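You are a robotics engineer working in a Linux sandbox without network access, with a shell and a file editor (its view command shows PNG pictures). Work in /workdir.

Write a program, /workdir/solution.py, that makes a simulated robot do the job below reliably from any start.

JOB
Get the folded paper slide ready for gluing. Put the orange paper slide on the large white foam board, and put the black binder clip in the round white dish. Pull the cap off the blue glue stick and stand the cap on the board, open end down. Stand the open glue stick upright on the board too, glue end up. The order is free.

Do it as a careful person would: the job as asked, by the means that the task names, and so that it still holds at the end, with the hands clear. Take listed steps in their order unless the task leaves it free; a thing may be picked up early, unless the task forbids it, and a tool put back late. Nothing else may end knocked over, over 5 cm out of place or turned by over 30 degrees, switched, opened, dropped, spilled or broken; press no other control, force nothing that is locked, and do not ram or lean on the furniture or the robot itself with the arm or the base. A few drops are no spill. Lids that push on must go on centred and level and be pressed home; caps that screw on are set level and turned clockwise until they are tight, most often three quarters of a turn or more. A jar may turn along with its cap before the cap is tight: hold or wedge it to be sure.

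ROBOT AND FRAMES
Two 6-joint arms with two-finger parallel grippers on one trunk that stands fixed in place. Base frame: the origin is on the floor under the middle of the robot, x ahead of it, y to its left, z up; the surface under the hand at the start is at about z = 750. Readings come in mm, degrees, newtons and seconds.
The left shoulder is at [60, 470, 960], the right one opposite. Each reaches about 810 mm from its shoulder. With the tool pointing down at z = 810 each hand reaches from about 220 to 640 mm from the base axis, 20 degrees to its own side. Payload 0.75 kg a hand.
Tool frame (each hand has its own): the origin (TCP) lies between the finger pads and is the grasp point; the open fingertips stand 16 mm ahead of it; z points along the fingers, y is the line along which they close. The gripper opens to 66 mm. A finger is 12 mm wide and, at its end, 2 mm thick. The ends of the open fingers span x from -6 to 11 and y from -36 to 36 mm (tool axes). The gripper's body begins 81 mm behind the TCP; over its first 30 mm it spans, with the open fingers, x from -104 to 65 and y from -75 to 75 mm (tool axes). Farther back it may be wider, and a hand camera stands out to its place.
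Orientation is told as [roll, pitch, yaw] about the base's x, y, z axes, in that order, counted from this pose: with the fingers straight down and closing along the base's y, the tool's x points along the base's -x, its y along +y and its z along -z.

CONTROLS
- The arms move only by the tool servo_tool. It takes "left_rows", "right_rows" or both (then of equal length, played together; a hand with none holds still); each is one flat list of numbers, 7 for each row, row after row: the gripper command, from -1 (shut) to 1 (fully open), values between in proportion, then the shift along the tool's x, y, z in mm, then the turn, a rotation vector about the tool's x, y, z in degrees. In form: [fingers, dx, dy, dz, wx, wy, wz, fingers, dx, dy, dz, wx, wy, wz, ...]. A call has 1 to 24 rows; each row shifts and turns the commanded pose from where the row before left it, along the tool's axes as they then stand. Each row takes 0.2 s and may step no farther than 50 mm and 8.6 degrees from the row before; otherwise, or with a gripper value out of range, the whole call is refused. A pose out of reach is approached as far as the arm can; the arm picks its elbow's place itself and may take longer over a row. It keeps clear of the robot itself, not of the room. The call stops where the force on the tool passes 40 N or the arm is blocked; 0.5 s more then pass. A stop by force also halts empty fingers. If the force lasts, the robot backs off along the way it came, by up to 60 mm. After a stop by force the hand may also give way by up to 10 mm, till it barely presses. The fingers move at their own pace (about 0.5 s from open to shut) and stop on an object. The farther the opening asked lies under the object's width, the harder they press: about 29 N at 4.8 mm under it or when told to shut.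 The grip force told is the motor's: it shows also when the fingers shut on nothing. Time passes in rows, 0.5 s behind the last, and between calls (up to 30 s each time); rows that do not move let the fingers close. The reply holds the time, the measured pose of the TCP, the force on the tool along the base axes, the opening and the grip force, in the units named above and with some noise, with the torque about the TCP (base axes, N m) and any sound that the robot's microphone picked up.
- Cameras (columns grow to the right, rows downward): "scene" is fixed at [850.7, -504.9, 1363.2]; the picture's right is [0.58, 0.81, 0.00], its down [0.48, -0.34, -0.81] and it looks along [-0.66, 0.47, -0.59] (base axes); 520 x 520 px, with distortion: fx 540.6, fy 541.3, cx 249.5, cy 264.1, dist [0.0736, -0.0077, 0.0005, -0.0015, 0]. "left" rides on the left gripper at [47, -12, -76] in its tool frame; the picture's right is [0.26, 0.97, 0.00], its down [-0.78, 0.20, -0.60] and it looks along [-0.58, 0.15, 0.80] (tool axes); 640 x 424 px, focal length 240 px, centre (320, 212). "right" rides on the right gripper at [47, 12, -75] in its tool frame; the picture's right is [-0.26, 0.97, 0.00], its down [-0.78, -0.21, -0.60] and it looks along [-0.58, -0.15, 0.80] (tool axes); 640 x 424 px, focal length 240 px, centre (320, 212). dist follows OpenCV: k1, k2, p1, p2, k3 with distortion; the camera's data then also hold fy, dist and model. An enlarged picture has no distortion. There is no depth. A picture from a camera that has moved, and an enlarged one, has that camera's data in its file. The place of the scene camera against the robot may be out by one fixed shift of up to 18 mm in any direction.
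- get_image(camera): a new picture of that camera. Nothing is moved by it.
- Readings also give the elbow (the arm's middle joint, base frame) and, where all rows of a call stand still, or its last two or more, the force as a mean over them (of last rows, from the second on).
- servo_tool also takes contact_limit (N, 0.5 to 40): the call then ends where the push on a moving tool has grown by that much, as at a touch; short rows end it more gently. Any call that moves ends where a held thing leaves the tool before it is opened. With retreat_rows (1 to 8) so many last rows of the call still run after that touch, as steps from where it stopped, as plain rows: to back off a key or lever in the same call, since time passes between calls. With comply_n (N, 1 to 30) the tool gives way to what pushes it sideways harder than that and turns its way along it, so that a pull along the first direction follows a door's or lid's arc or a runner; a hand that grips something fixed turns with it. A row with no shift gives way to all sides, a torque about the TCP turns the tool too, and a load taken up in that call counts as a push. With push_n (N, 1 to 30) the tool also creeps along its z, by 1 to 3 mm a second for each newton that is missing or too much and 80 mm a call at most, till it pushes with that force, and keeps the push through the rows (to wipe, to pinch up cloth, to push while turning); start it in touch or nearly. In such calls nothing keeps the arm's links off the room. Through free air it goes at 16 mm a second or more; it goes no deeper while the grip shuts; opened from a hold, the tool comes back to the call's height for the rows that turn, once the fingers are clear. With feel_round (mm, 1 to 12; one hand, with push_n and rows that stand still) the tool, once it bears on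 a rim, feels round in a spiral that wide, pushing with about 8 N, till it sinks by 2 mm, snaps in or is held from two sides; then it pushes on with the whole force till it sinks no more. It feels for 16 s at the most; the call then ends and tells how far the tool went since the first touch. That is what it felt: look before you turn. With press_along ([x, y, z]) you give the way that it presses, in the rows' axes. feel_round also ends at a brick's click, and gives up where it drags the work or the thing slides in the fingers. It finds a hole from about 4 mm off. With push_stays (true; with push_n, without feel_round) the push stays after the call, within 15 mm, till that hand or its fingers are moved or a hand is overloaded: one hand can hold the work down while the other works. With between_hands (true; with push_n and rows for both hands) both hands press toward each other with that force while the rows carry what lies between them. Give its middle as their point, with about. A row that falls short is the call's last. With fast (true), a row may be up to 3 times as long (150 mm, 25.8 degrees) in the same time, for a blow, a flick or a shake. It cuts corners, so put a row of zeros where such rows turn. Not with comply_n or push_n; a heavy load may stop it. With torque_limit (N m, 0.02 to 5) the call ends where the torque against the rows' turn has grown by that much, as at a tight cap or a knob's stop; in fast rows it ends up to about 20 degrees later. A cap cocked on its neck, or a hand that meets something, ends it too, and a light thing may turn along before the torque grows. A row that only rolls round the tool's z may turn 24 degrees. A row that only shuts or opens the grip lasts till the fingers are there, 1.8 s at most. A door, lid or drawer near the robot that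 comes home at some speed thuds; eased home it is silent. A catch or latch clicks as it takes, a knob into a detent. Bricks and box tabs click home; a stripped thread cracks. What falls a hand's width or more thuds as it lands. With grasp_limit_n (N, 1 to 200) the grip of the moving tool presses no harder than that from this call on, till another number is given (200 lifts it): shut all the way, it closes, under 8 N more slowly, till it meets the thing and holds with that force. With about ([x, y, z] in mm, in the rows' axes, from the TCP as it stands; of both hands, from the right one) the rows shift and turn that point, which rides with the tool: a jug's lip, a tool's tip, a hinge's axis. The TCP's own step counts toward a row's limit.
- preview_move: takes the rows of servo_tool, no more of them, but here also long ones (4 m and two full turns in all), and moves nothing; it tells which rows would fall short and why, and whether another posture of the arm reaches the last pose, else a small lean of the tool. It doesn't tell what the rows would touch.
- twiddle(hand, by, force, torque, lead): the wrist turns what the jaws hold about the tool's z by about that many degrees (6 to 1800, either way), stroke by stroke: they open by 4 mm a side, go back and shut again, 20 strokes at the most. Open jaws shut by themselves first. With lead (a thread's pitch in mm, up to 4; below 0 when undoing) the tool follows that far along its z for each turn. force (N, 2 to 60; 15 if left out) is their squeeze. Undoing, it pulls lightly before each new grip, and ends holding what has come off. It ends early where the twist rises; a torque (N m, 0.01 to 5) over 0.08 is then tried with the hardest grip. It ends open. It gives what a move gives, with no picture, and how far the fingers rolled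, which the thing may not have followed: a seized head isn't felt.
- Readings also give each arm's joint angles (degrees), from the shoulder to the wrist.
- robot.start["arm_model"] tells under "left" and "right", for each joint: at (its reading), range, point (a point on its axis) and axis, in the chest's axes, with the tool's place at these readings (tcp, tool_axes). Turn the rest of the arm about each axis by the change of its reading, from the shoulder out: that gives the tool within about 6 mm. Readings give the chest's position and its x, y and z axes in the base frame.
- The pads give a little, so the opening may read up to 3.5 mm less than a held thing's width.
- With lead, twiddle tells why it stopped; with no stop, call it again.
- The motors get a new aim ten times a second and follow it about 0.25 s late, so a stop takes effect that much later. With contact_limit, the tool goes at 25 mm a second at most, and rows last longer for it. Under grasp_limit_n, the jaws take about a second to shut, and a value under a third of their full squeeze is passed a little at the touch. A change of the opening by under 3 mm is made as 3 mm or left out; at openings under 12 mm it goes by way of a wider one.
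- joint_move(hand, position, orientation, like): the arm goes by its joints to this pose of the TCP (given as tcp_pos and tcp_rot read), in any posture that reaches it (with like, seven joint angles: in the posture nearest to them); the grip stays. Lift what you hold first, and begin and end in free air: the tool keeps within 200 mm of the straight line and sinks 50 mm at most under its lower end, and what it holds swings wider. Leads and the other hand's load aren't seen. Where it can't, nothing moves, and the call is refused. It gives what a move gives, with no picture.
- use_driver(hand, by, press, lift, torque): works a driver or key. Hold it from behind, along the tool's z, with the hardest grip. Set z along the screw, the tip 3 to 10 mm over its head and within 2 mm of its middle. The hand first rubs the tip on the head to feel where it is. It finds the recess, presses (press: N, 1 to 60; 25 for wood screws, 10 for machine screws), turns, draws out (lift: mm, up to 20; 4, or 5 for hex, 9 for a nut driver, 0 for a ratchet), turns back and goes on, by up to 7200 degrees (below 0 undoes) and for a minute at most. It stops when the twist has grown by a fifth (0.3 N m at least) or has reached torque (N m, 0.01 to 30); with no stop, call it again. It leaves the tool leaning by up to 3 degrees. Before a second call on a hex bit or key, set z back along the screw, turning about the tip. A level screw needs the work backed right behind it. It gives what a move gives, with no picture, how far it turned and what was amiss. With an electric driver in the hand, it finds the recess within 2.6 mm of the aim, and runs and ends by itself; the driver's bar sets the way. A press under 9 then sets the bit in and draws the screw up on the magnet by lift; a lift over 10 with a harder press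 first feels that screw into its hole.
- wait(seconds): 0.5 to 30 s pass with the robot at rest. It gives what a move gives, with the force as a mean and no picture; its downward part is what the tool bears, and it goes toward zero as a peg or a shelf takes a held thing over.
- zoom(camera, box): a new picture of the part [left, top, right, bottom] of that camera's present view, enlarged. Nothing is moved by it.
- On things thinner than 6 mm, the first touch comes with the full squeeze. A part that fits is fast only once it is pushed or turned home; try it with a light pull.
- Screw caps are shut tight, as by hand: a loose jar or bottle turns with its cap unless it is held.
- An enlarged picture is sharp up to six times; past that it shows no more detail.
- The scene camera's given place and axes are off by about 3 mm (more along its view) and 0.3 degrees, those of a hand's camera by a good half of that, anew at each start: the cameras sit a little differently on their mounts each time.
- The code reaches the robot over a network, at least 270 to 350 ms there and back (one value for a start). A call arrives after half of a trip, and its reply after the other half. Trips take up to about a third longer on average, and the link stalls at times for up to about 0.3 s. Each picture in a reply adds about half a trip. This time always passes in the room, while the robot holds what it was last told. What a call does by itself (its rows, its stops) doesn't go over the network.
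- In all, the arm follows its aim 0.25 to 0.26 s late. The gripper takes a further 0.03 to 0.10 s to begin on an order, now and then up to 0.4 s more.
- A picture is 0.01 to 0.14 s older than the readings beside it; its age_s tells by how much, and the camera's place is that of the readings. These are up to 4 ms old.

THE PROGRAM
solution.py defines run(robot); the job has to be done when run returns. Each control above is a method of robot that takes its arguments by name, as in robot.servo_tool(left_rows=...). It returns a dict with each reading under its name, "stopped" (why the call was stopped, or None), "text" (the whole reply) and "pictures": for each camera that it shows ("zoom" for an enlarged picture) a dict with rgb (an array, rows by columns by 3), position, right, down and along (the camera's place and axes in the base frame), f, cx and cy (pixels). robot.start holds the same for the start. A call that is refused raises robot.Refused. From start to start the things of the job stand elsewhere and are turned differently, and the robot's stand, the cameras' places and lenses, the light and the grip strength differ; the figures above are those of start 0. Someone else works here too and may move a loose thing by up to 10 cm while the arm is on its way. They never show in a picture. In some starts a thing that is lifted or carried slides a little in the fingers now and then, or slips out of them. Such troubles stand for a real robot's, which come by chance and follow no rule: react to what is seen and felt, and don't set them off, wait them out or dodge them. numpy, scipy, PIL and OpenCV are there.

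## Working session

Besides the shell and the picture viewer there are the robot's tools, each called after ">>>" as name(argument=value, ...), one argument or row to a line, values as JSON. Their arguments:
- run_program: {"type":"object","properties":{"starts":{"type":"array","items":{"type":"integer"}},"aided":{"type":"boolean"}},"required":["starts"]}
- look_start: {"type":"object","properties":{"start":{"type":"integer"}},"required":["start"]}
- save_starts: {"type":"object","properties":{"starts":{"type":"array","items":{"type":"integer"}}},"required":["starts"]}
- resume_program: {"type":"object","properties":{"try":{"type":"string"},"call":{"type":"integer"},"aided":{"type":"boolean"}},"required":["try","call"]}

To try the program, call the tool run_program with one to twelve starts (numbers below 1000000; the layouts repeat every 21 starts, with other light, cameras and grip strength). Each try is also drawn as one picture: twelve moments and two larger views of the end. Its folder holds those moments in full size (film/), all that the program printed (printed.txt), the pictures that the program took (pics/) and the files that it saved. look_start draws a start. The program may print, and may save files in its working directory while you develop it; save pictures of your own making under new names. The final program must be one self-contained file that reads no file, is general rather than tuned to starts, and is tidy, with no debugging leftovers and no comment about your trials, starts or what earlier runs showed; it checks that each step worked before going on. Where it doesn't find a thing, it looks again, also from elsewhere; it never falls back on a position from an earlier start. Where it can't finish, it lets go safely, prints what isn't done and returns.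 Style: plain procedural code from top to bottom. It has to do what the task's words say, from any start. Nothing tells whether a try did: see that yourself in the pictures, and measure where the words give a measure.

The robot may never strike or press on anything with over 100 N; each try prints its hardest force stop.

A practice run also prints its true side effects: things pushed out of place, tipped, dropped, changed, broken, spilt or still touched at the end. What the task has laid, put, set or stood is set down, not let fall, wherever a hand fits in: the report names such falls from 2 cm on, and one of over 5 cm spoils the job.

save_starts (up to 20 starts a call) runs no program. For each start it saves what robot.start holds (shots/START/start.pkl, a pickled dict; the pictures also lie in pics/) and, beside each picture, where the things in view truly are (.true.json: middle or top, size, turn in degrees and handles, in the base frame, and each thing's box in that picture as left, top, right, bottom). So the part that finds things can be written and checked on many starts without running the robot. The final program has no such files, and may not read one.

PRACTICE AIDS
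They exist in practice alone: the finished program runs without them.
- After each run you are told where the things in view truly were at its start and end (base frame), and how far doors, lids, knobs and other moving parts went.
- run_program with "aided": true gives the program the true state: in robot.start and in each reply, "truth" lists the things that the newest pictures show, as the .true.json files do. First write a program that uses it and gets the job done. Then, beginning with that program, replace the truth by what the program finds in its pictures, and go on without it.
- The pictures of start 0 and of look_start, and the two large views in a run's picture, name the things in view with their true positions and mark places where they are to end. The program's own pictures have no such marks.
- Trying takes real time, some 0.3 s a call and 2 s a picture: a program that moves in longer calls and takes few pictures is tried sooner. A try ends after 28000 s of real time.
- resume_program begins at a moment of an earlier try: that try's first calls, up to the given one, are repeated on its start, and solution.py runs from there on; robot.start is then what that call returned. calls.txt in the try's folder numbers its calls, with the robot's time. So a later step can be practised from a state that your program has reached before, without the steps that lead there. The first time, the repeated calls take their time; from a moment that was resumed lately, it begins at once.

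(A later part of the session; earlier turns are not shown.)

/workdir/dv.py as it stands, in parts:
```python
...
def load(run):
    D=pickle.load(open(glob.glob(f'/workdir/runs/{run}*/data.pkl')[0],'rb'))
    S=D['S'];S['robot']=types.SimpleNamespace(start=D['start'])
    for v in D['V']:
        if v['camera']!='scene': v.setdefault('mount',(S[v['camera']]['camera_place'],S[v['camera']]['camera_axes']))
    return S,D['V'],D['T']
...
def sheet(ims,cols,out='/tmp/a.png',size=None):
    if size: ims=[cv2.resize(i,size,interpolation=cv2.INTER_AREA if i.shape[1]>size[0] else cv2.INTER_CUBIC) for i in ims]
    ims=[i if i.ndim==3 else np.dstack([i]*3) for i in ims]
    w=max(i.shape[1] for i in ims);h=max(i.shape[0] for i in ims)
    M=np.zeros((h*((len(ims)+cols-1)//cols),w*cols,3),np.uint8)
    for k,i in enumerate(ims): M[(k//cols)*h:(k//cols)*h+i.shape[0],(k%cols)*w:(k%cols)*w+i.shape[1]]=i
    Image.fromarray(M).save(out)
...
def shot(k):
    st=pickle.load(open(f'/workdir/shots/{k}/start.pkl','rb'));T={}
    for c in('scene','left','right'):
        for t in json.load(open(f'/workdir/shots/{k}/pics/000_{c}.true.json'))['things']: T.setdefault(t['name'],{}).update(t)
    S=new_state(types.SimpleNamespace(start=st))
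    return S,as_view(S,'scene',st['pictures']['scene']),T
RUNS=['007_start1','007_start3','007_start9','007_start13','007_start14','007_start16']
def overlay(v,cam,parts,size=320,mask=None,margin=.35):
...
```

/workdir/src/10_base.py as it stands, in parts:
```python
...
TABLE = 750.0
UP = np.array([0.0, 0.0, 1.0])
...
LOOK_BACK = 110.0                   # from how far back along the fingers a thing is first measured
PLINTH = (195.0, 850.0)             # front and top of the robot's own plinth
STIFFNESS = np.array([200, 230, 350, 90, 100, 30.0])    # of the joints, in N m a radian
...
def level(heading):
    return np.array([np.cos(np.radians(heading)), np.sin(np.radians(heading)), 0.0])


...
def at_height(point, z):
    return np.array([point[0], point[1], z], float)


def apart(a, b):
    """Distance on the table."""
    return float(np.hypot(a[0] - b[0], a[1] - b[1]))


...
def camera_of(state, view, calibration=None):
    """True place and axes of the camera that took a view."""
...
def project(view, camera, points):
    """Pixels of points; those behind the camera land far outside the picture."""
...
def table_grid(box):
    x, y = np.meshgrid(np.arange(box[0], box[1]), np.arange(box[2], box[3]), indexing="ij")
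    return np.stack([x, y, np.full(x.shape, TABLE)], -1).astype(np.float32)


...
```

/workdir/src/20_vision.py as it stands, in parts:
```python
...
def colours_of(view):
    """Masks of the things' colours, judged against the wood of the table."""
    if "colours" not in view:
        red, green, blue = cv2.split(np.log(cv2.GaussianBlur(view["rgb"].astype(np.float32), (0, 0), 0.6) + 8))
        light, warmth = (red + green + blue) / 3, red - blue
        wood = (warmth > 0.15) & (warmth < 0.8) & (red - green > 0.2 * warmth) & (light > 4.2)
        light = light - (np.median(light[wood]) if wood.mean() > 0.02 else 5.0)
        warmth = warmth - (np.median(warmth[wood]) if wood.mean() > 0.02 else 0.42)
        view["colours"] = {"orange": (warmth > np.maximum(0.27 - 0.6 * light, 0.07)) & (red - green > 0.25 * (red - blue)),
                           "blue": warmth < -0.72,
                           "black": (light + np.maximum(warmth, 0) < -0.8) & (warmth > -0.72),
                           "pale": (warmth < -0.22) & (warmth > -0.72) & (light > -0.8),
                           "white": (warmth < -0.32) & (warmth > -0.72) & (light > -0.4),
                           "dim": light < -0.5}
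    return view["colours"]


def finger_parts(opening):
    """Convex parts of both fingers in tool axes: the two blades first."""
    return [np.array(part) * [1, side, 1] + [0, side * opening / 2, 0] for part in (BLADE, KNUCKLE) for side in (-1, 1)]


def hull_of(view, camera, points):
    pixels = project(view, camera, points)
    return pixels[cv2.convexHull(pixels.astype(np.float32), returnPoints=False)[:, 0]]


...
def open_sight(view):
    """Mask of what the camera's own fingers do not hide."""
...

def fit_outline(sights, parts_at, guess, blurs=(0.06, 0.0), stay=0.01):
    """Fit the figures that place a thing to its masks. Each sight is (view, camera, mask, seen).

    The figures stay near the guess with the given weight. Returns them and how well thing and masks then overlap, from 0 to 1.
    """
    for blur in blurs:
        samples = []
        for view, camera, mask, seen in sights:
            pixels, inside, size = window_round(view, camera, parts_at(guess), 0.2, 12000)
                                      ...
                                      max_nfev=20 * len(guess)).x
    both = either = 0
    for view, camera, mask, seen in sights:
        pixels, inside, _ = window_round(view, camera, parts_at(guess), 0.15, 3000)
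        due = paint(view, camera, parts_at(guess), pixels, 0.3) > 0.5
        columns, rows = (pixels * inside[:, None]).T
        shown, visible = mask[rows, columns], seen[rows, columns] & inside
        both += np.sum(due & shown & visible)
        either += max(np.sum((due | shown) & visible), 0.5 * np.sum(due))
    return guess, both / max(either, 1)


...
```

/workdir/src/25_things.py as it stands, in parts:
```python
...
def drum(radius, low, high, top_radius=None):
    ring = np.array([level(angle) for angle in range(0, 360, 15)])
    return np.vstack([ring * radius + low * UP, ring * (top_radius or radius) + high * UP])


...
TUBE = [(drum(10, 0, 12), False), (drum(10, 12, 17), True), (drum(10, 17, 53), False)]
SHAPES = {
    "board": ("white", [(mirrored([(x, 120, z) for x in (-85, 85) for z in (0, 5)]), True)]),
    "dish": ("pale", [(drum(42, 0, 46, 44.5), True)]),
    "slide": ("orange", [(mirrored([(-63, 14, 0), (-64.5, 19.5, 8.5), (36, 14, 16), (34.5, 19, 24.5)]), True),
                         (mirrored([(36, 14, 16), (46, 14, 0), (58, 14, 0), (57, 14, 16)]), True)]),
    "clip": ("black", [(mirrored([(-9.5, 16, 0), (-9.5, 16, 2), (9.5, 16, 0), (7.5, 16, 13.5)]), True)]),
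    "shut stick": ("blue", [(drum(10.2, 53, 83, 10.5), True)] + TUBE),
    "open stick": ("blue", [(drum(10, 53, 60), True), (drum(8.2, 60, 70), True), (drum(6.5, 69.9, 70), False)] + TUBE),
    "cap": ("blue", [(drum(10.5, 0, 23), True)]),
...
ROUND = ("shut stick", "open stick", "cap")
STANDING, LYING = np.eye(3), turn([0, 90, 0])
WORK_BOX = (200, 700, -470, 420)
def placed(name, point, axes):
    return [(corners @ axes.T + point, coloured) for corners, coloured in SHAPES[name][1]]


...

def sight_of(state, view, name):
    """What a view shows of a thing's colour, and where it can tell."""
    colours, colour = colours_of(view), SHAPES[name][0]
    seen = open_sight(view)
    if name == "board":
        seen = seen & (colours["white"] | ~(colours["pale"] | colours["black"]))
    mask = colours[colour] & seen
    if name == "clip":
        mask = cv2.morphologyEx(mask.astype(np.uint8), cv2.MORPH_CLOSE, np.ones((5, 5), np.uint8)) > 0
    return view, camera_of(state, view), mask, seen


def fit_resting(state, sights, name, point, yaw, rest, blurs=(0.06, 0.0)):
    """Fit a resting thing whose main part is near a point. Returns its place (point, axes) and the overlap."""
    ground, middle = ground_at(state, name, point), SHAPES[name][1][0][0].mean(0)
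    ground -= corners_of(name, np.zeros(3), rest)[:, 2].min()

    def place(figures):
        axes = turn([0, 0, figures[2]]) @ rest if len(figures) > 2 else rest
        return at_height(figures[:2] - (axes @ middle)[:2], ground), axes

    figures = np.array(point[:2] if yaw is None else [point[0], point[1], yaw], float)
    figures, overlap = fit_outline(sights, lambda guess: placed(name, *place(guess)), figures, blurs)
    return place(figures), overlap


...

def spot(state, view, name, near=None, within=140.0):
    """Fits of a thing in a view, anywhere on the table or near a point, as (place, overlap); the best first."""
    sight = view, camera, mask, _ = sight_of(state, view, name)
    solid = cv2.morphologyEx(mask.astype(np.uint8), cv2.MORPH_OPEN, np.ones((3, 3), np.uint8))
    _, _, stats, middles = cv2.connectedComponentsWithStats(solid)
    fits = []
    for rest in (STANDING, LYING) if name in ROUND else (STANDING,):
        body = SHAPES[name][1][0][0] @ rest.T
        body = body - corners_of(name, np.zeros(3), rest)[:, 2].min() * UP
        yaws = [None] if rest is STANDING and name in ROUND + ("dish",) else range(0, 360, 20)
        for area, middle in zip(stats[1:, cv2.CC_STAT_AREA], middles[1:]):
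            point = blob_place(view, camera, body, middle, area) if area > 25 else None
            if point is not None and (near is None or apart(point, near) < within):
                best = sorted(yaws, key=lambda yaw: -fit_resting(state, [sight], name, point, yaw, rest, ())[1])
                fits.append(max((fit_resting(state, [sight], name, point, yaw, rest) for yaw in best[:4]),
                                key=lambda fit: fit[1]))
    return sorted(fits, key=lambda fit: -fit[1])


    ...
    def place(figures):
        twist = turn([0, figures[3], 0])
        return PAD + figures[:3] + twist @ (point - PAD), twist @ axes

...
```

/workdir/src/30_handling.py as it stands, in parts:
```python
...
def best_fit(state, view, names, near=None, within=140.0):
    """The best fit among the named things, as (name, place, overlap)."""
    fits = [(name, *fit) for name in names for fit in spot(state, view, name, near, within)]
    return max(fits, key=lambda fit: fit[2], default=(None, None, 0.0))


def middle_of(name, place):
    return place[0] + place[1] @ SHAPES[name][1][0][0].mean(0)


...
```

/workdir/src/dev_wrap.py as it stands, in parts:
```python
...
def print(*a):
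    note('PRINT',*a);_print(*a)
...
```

>>> run_program(
  starts=[0],
  aided=true,
)

```text
start 0: the program ran to its end; ended at 1195 s after 582 calls; force stops 0; side effects: none; picture: runs/011_start0/film.png
truly, at the start (base frame, mm): paper slide middle [506.0, 63.0, 761.0], its own corners [[450.0, 108.0, 758.0], [435.0, 73.0, 758.0], [544.0, 32.0, 750.0], [555.0, 57.0, 750.0]], 75% lying open; foam base board top [320.0, 200.0, 755.0], turned -90.0 degrees; binder clip middle [502.0, -120.0, 758.0], turned -15.0 degrees; ramekin middle [345.0, -339.0, 773.0], turned -60.0 degrees; glue stick middle [380.0, -30.0, 791.0], turned -90.0 degrees; glue stick cap middle [380.0, -30.0, 822.0], turned -90.0 degrees; foam base board middle [320.0, 200.0, 752.0], turned -90.0 degrees; blue glue stick knob middle [380.0, -30.0, 756.0], turned to -0.0 degrees (shut 0.0, open 720.0); black binder clip jaw middle [500.0, -120.0, 758.0], turned to -0.0 degrees (shut 0.0, open 38.0); black binder clip upper wire middle [508.0, -122.0, 766.0], turned to -0.0 degrees (shut 0.0, open 160.0); black binder clip lower wire middle [514.0, -123.0, 751.0], turned to -0.0 degrees (shut 0.0, open 160.0); paper swim ring middle [435.0, -315.0, 750.0], its own corners [[424.0, -304.0, 750.0], [424.0, -326.0, 750.0], [446.0, -326.0, 750.0], [446.0, -304.0, 750.0]], 100% lying open; paper air bed middle [546.0, -98.0, 750.0], its own corners [[530.0, -93.0, 750.0], [536.0, -112.0, 750.0], [566.0, -101.0, 750.0], [560.0, -83.0, 750.0]], 100% lying open; paper swim ring middle [543.0, -102.0, 750.0], its own corners [[532.0, -91.0, 750.0], [532.0, -113.0, 750.0], [554.0, -113.0, 750.0], [554.0, -91.0, 750.0]], 100% lying open; paper pool middle [619.0, 285.0, 767.0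], turned -80.0 degrees; wooden parasol stand middle [500.0, -345.0, 763.0], turned -90.0 degrees
truly, at the end (base frame, mm): paper slide middle [328.0, 245.0, 765.0], its own corners [[268.0, 285.0, 763.0], [256.0, 248.0, 763.0], [369.0, 217.0, 755.0], [377.0, 244.0, 755.0]], 74% lying open; foam base board top [321.0, 200.0, 755.0], turned -90.0 degrees; binder clip middle [502.0, -120.0, 758.0], turned -15.0 degrees; ramekin middle [345.0, -339.0, 773.0], turned -60.0 degrees; glue stick middle [321.0, 118.0, 796.0], turned -91.0 degrees; paper swim ring middle [430.0, -385.0, 750.0], its own corners [[419.0, -374.0, 750.0], [419.0, -396.0, 750.0], [441.0, -396.0, 750.0], [441.0, -374.0, 750.0]], 100% lying open; paper swim ring middle [435.0, -315.0, 750.0], its own corners [[424.0, -304.0, 750.0], [424.0, -326.0, 750.0], [446.0, -326.0, 750.0], [446.0, -304.0, 750.0]], 100% lying open; wooden parasol stand middle [500.0, -345.0, 763.0], turned -90.0 degrees; craft paper sheet middle [512.0, 485.0, 750.0], its own corners [[411.0, 564.0, 750.0], [403.0, 417.0, 750.0], [613.0, 405.0, 750.0], [621.0, 553.0, 750.0]], 100% lying open; foam base board middle [321.0, 200.0, 752.0], turned -90.0 degrees; glue stick cap middle [319.0, 174.0, 766.0], turned -89.0 degrees; blue glue stick glue middle [321.0, 118.0, 805.0], slid to 0.0 (shut 0.0, open 8.0); hot glue rod middle [647.0, -502.0, 868.0], slid to 0.0 (shut 0.0, open 45.0); glue gun switch middle [653.0, -541.0, 889.0], slid to 0.0 (shut 0.0, open 8.0); blue glue stick knob middle [321.0, 118.0, 761.0], turned to 0.5 degrees (shut 0.0, open 720.0); hot glue gun middle [660.0, -590.0, 818.0], turned -82.0 degrees
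truly, parts that move: blue glue stick knob turns from 0 (shut) to 720 (open) degrees: -0 at the start, -0 to 0.5 on the way, 0.5 at the end; black binder clip jaw turns from 0 (shut) to 38 (open) degrees: -0 at the start, -0 to -0 on the way, -0 at the end; black binder clip upper wire turns from 0 (shut) to 160 (open) degrees: -0 at the start, -0 to -0 on the way, -0 at the end; black binder clip lower wire turns from 0 (shut) to 160 (open) degrees: -0 at the start, -0 to -0 on the way, -0 at the end; hot glue rod slides from 0 (shut) to 45 (open) mm: 0 at the start, 0 to 0 on the way, 0 at the end; glue gun switch slides from 0 (shut) to 8 (open) mm: 0 at the start, 0 to 0 on the way, 0 at the end; glue gun trigger slides from 0 (shut) to 10 (open) mm: -0 at the start, -0 to -0 on the way, -0 at the end; blue glue stick glue slides from 0 (shut) to 8 (open) mm: 0 at the start, 0 to 0 on the way, 0 at the end
the shut stick is not to be found
the shut stick is not to be found
the shut stick is not to be found
not done: see_to_stick
the dish is not to be found
the dish is not to be found
the dish is not to be found
the dish is not to be found
the dish is not to be found
not done: see_to_clip
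```

```bash
cd /workdir && sed -i 's/PLINTH = (195.0, 850.0)/PLINTH = (182.0, 836.0)/' src/10_base.py; grep -v "None None 0.00" runs/011_start0/log.txt | cut -c1-170 | awk 'NR<=48 || /slide/ || (/dish/ && c++<6)'
```

```text
20 v3 ('board',) [320.2 200.1 752.5] board [321.7 198.6 750. ] y-0 up1.0 0.97
28 v4 ('shut stick', 'open stick') [380.2 -31.  818. ] shut stick [380.1 -30.5 750. ] y0 up1.0 0.76
28 v4 plan shut stick left [379.1 -27.1 832.8] [ 0.18 -0.68 -0.71] [321.5 118.6 750. ] [ 0.18 -0.68 -0.71]
45 v5 left 110.00 shut stick [379.9 -31.8 750. ] y0 up1.0 0.85
50 v6 left 45.00 shut stick [379.7 -31.6 750. ] y0 up1.0 0.89
59 v6 gripped 19.50 [ 0.61 -0.45  0.16]
61 v7 held shut stick [1.1 0.2 0. ] [ 0.    0.89 -0.  ] 0.92
65 v8 held shut stick [-0.01  0.08  0.06] [-0.   -0.11  0.  ] 0.94
68 v9 held shut stick [-0.02  0.07 -0.08] [ 0.   -0.05  0.  ] 0.94
72 v9 down [-1.7 -1.6 -0.9]
83 v10 ('shut stick', 'open stick') [319.6 116.9 822.2] shut stick [318.5 115.5 755. ] y0 up1.0 0.83
96 v11 right 110.00 shut stick [319.8 115.9 755. ] y0 up1.0 0.87
100 v12 unmatched
100 v12 right 45.00 shut stick [319.7 115.9 755. ] y0 up1.0 0.89
106 v12 gripped 18.90 [0.6 1.1 0.7]
112 v13 left 110.00 shut stick [319.6 117.  755. ] y0 up1.0 0.92
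115 v14 left 45.00 shut stick [319.2 117.3 755. ] y0 up1.0 0.93
121 v14 gripped 19.90 [ 0.55 -0.92  0.28]
123 v14 6 -0.15 [-0.2, 3.6, -0.2] [1.4, 0.7, 9.0]
124 v14 9 -0.14 [-5.0, 5.9, -6.0] [-1.2, -2.0, 11.7]
125 v14 12 -0.14 [-7.6, 4.7, -7.7] [-2.0, -5.7, 15.0]
126 v14 15 -0.22 [-5.1, 2.7, -10.8] [-2.5, -7.3, 21.3]
128 v14 18 3.08 [-3.2, 3.9, -7.3] [-3.5, -10.3, 22.8]
129 v14 21 4.58 [-0.5, 4.7, -9.0] [-1.9, -10.6, 24.1]
130 v14 24 7.40 [-4.8, 6.0, -10.8] [-4.1, -10.6, 28.1]
131 v14 27 9.21 [0.4, 4.6, -10.4] [0.6, -5.4, 30.6]
134 v15 held cap [ 0.9  0.6 -1.8] [ 0.   -0.67  0.  ] 0.97
143 v16 held cap [ 3.4 -2.3 -3.1] [ -0. -24.  -0.] 0.80
145 v17 held cap [-7.1  1.  11.6] [-0.  16.7 -0. ] 0.98
149 v18 held cap [ 1.   1.  -1.6] [-0.   3.4  0. ] 0.95
154 v18 down [-1.2 -0.6 -1.5]
174 v19 ('shut stick', 'open stick') [323.5 115.7 810. ] open stick [381.8 175.1 765. ] y-178 up0.0 0.67
177 v20 ('shut stick', 'open stick') [325.3 173.  765. ] open stick [367.6 133.7 765. ] y140 up0.0 0.66
189 v22 ('shut stick', 'open stick') [318.6 174.7 765.5] open stick [367.6 133.5 765. ] y140 up0.0 0.66
198 v24 ('shut stick', 'open stick') [322.1 116.7 811.5] open stick [379.  153.1 765. ] y160 up0.0 0.67
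202 v25 ('shut stick', 'open stick') [325.8 172.1 765. ] open stick [377.5 149.  765. ] y157 up0.0 0.65
218 v29 ('shut stick', 'open stick') [322.  167.6 765. ] open stick [369.7 135.4 765. ] y142 up0.0 0.66
221 v30 ('shut stick', 'open stick') [322.  170.2 765.5] open stick [376.6 146.1 765. ] y155 up0.0 0.65
224 v31 ('shut stick', 'open stick') [312.4 189.7 823. ] open stick [294.6  46.9 765. ] y41 up0.0 0.66
228 v32 ('shut stick', 'open stick') [337.   84.1 765. ] open stick [310.3 233.1 765. ] y-78 up0.0 0.78
232 v33 ('shut stick', 'open stick') [321.6 177.8 765. ] open stick [293.5  48.8 765. ] y43 up0.0 0.65
260 v38 PRINT the shut stick is not to be found
271 v40 ('shut stick', 'open stick') [319.3 174.9 765.5] open stick [377.7 149.3 765. ] y158 up0.0 0.65
280 v42 ('shut stick', 'open stick') [322.7 116.9 811.5] open stick [382.6 172.1 765. ] y179 up0.0 0.67
283 v43 ('shut stick', 'open stick') [326.1 173.  765. ] open stick [368.3 133.8 765. ] y140 up0.0 0.65
296 v46 ('shut stick', 'open stick') [609.2  62.6 818. ] shut stick [636.3  77.5 750. ] y0 up1.0 0.43
304 v48 ('shut stick', 'open stick') [322.  167.6 765. ] open stick [377.9 149.5 765. ] y158 up0.0 0.66
308 v49 ('shut stick', 'open stick') [322.  170.7 765.5] open stick [369.2 134.2 765. ] y141 up0.0 0.66
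438 v77 ('slide',) [488.4  68.7 762.2] slide [503.3  62.3 750. ] y-24 up1.0 0.97
438 v77 plan slide left [517.5  82.4 778.2] [ 0.04 -0.55 -0.84] [321.9 256.6 750. ] [ 0.04 -0.55 -0.84]
445 v78 left 110.00 slide [502.7  62.8 750. ] y-24 up1.0 0.98
448 v79 left 45.00 slide [503.2  62.5 750. ] y-24 up1.0 0.98
459 v80 held slide [-11.4   9.2  58.5] [ -0.  -22.8   0. ] 0.92
467 v81 held slide [-11.5   9.3  61.5] [ -0.  -23.5   0. ] 0.91
483 v82 ('slide',) [314.  257.8 766.4] slide [326.8 245.1 755. ] y-18 up1.0 0.93
489 v83 ('dish',) [ 342.9 -336.7  773. ] dish [ 354.8 -326.7  750. ] y0 up1.0 0.61
495 v85 ('dish',) [ 342.5 -338.2  773. ] dish [ 353.6 -327.4  750. ] y0 up1.0 0.63
517 v89 ('dish',) [ 691.  -320.1  773. ] dish [ 622.3 -245.5  750. ] y0 up1.0 0.70
520 v90 ('dish',) [ 622.3 -245.5  773. ] dish [ 683.1 -349.   750. ] y0 up1.0 0.52
536 v92 ('dish',) [ 355.9 -345.1  773. ] dish [ 346.2 -337.6  750. ] y0 up1.0 0.79
555 v95 ('dish',) [ 689.3 -309.8  773. ] dish [ 628.3 -239.   750. ] y0 up1.0 0.69
```

```bash
cd /workdir && cat > show.py <<'E'
import sys
exec(open('dv.py').read())
S,V,T=load(sys.argv[1]);ims=[]
for i in sys.argv[2].split(','):
    v=V[int(i)];im=v['rgb'].copy()
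    if v['camera']!='scene': im=im[:330,70:570].copy()
    cv2.putText(im,i,(5,20),0,.7,(255,0,0),2);ims.append(im)
sheet(ims,int(sys.argv[3]) if len(sys.argv)>3 else 4,size=(450,297))
E
python3 show.py 011_start0 15,16,17,19,79,80,82,83
```

```text
(no output)
```

View /tmp/a.png

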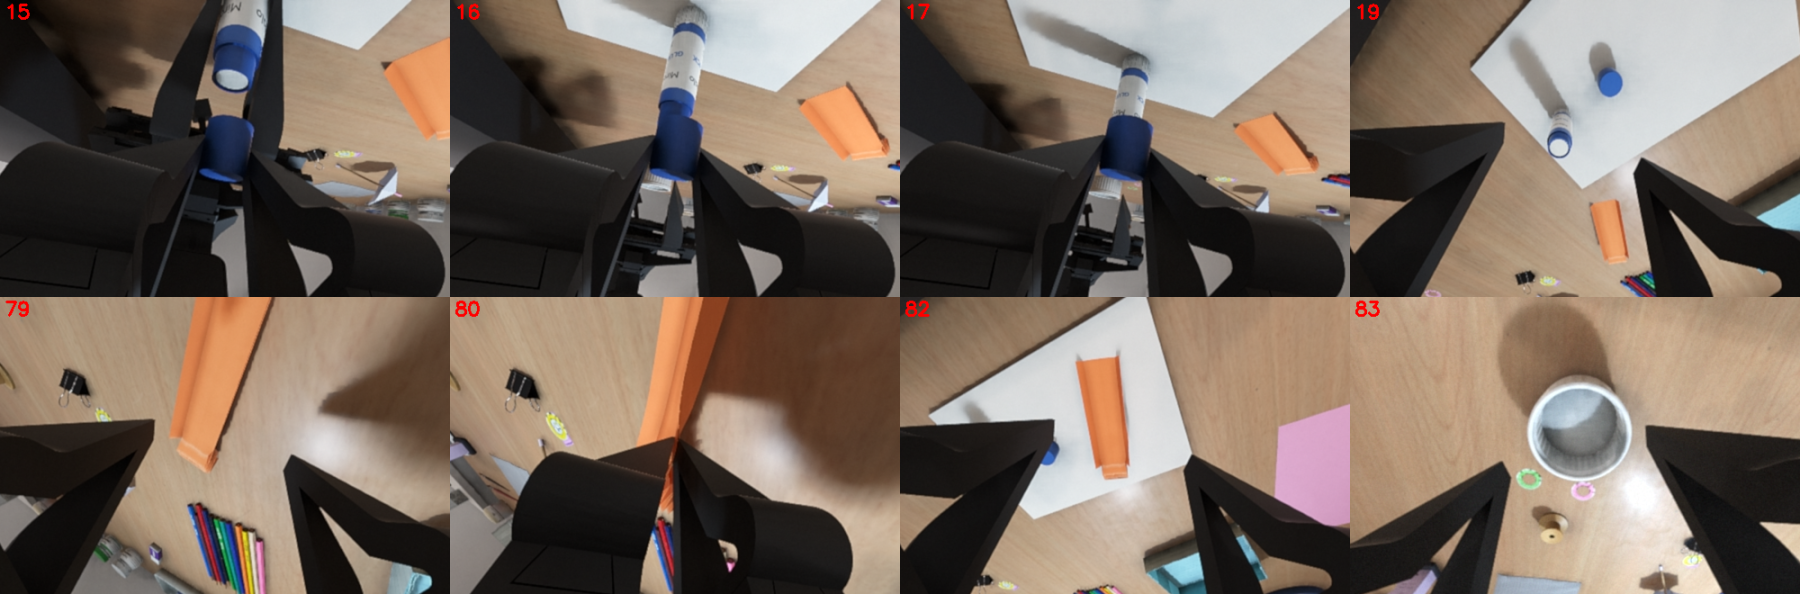

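```bash
cd /workdir && python3 - <<'E'
s=open('src/25_things.py').read()
a=s.index('def sight_of');b=s.index('def fit_resting')
s=s[:a]+'''def sight_of(state, view, name):
    """What a view shows of a thing's colour, and where it can tell."""
    colours, camera = colours_of(view), camera_of(state, view)
    mask, seen = colours[SHAPES[name][0]].astype(np.uint8), open_sight(view)
    twin = {"cap": "open stick", "open stick": "cap"}.get(name)
    if twin in state["places"]:
        hidden = np.zeros(mask.shape, np.uint8)
        for corners, coloured in placed(twin, *state["places"][twin]):
            if coloured:
                grown = corners.mean(0) + 1.35 * (corners - corners.mean(0))
                cv2.fillConvexPoly(hidden, np.int32(hull_of(view, camera, grown)), 1)
        seen = seen & (hidden == 0)
    if name == "board":
        seen = seen & (colours["white"] | ~(colours["pale"] | colours["black"]))
    if name in ("clip", "dish"):
        mask = filled(mask & seen)
    return view, camera, (mask > 0) & seen, seen


'''+s[b:]
s=s.replace('''    solid = cv2.morphologyEx(mask.astype(np.uint8), cv2.MORPH_OPEN, np.ones((3, 3), np.uint8))
''','''    solid = cv2.morphologyEx(filled(mask), cv2.MORPH_OPEN, np.ones((5, 5) if name == "dish" else (3, 3), np.uint8))
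''')
s=s.replace('''[(drum(10, 53, 60), True), (drum(8.2, 60, 70), True), (drum(6.5, 69.9, 70), False)] + TUBE''','''[(drum(10, 53, 70, 8.2), True), (drum(6.5, 69.9, 70), False)] + TUBE''')
open('src/25_things.py','w').write(s)
s=open('src/20_vision.py').read()
s=s.replace('''def finger_parts''','''def filled(mask):
    """A mask with its cracks and holes closed."""
    closed = cv2.morphologyEx(mask.astype(np.uint8), cv2.MORPH_CLOSE, np.ones((3, 3), np.uint8))
    return cv2.drawContours(closed, cv2.findContours(closed, cv2.RETR_EXTERNAL, cv2.CHAIN_APPROX_SIMPLE)[0], -1, 1, -1)


def finger_parts''')
s=s.replace('"pale": (warmth < -0.22) & (warmth > -0.72) & (light > -0.8)','"pale": (warmth < -0.2) & (warmth > -0.72) & (light > -0.9)')
open('src/20_vision.py','w').write(s)
E
cat > /tmp/t.py <<'E'
exec(open('dv.py').read())
ims=[]
def add(S,v,n,c):
    cam=camera_of(S,v);px=project(v,cam,c)
    if not(40<px[0]<600 and 20<px[1]<300 and open_sight(v)[int(px[1]),int(px[0])]): return
    S['places']={k:p for k,p in S['places'].items() if k!=n}
    _,p,o=best_fit(S,v,[n],c)
    if p is None: p=(at_height(c,750),np.eye(3))
    im=overlay(v,cam,placed(n,*p),size=200,mask=sight_of(S,v,n)[2],margin=.6);cv2.putText(im,'%.2f %.0f'%(o,apart(middle_of(n,p),c)),(3,15),0,.5,(0,0,255),2);ims.append(im)
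S,V,T=load('011_start0')
for v in V[83:100]: add(S,v,'dish',np.array([345,-339,780.]))
ims=ims[:4]
for run in RUNS:
    S2,V2,T=load(run)
    for v in V2:
        if v['tag']=='dish': add(S2,v,'dish',np.array(T['ramekin']['centre']) if run!='007_start16' else np.array([338,-292,773.]))
ims=ims[:16]
S['places']['cap']=(np.array([319,173,755.]),np.eye(3))
for v in V[16:50]: add(S,v,'open stick',np.array([321,117,815.]))
sheet(ims[:32],8)
E
python3 /tmp/t.py
```

```text
(no output)
```

View /tmp/a.png

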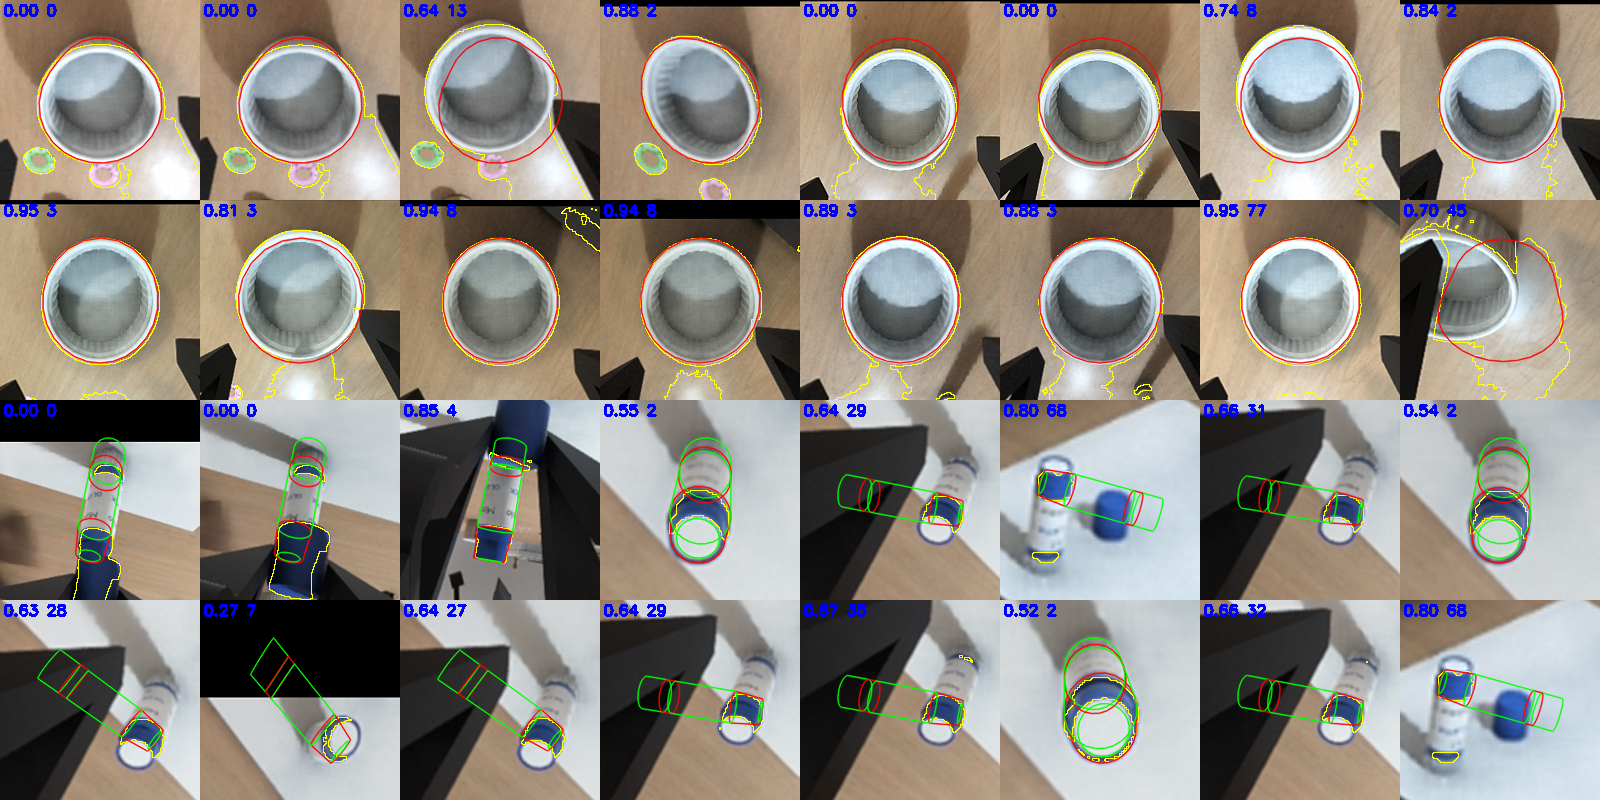

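```bash
cd /workdir && python3 - <<'E'
s=open('src/25_things.py').read()
s=s.replace('''    if name in ("clip", "dish"):''','''    if name == "clip":''')
s=s.replace('''np.ones((5, 5) if name == "dish" else (3, 3), np.uint8)''','''np.ones((3, 3), np.uint8)''')
s=s.replace('''name in ROUND + ("dish",) else''','''name in ROUND else''')
s=s.replace('''def spot(state, view, name, near=None, within=140.0):
    """Fits of a thing in a view, anywhere on the table or near a point, as (place, overlap); the best first."""
''','''def spot_dish(state, view, near, within):
    """The place where a pale ring as wide and as high as the dish's rim shows best, and how much of it does."""
    box, step, edge = WORK_BOX, 2, 50
    if near is not None:
        box, step = (near[0] - within, near[0] + within, near[1] - within, near[1] + within), 1
    grid = table_grid(np.add(box, [-edge, edge, -edge, edge]))[::step, ::step] + np.float32(46 * UP)
    pixels = project(view, camera_of(state, view), grid).astype(np.float32)
    colours = colours_of(view)
    light, warmth, pale = (cv2.remap(np.float32(layer), pixels[..., 0], pixels[..., 1], cv2.INTER_LINEAR)
                           for layer in (colours["light"], colours["warmth"], colours["pale"] & open_sight(view)))
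    edge, score = edge // step, 0

    def ring(layer, radius, angle):
        i, j = edge + np.int32(np.round(radius / step * level(angle)[:2]))
        return layer[i:layer.shape[0] - 2 * edge + i, j:layer.shape[1] - 2 * edge + j]

    for angle in range(0, 360, 10):
        rim = ring(light, 42.5, angle)
        outer = np.maximum(rim - ring(light, 48, angle), ring(warmth, 48, angle) - ring(warmth, 42.5, angle))
        inner = rim - ring(light, 37, angle)
        score = score + ring(pale, 42.5, angle) * (np.clip(outer / 0.2, 0, 1) + np.clip(inner / 0.15, 0, 1)) / 72
    i, j = np.unravel_index(cv2.GaussianBlur(score, (0, 0), 1.5 / step).argmax(), score.shape)
    return (at_height(grid[edge + i, edge + j], TABLE), STANDING), float(score[i, j])


def spot(state, view, name, near=None, within=140.0):
    """Fits of a thing in a view, anywhere on the table or near a point, as (place, overlap); the best first."""
    if name == "dish":
        return [spot_dish(state, view, near, within)]
''')
s=s.replace('''    figures, overlap = fit_outline(sights, lambda guess: placed(name, *place(guess)), figures, blurs)
    return place(figures), overlap
''','''    figures, overlap = fit_outline(sights, lambda guess: placed(name, *place(guess)), figures, blurs,
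                                   least_seen=0.6 if rest is STANDING else 1.0)
    return place(figures), overlap - (0 if rest is STANDING else 0.06)
''')
open('src/25_things.py','w').write(s)
s=open('src/20_vision.py').read()
s=s.replace("stay=0.01):","stay=0.01, least_seen=0.5):").replace("0.5 * np.sum(due))","least_seen * np.sum(due))")
s=s.replace('"dim": light < -0.5}','"dim": light < -0.5, "light": light, "warmth": warmth}')
open('src/20_vision.py','w').write(s)
E
cat > /tmp/t.py <<'E'
exec(open('dv.py').read())
out=[]
for k in range(20):
    S,v,T=shot(k);t=time.time();p,sc=spot(S,v,'dish')[0];out.append('%d:%.2f/%.0f'%(k,sc,apart(p[0],T['ramekin']['centre'])))
print(*out,time.time()-t)
for run in RUNS:
    S,V,T=load(run);out=[];c=np.array(T['ramekin']['centre'])
    for v in V:
        if v['tag'] in('dish','clip','slide','scene1'):
            p,sc=spot(S,v,'dish',c if v['tag']=='dish' else None)[0];out.append('%s:%.2f/%.0f'%(v['tag'][:2],sc,apart(p[0],c)))
    print(*out)
S,V,T=load('011_start0');c=np.array([345,-339,780.])
print(*['%.2f/%.0f'%(sc,apart(p[0],c)) for v in V[83:104] for p,sc in spot(S,v,'dish')])
E
python3 /tmp/t.py
```

```text
0:0.89/13 1:0.91/14 2:0.81/8 3:0.86/4 4:0.90/9 5:0.84/8 6:0.77/16 7:0.82/3 8:0.95/10 9:0.94/11 10:0.88/5 11:0.97/8 12:0.95/13 13:0.83/8 14:0.84/16 15:0.85/6 16:0.93/6 17:0.83/8 18:0.85/6 19:0.73/7 0.029775142669677734
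sl:0.17/408 sl:0.22/391 sl:0.25/338 sc:0.92/8 cl:0.26/322 cl:0.25/477 di:1.00/8 di:0.96/9
sl:0.18/335 sl:0.22/400 sl:0.44/0 sc:0.83/4 cl:0.32/471 cl:0.20/438 di:0.97/3 di:0.92/3
sl:0.17/525 sl:0.14/455 sl:0.21/397 sc:0.92/1 di:1.00/3 di:0.94/2
sl:0.12/517 sl:0.14/471 sl:0.22/423 sc:0.89/4 di:1.00/7 di:0.97/6
sl:0.14/374 sl:0.13/385 sl:0.21/383 sc:0.35/2 cl:0.27/472 cl:0.27/455 di:1.00/2 di:0.94/2
sl:0.21/441 sl:0.16/441 sl:0.22/378 sc:0.90/6 cl:0.29/370 cl:0.26/582 di:1.00/6 di:0.51/87
0.96/1 0.91/1 0.96/1 0.28/1 0.26/647 0.33/482 0.25/325 0.22/314 0.26/653 0.95/1 0.20/626 0.30/534 0.29/332 0.24/314 0.25/327 0.26/660 0.99/1 0.97/1 0.24/615 0.35/328 0.23/329
```

```bash
cd /workdir && cat build.sh && cat dev_wrap.py && cat src/10_base.py
```

```text
#!/bin/bash
cat src/[0-9]*.py ${1:+src/$1} > solution.pycat: dev_wrap.py: No such file or directory
```

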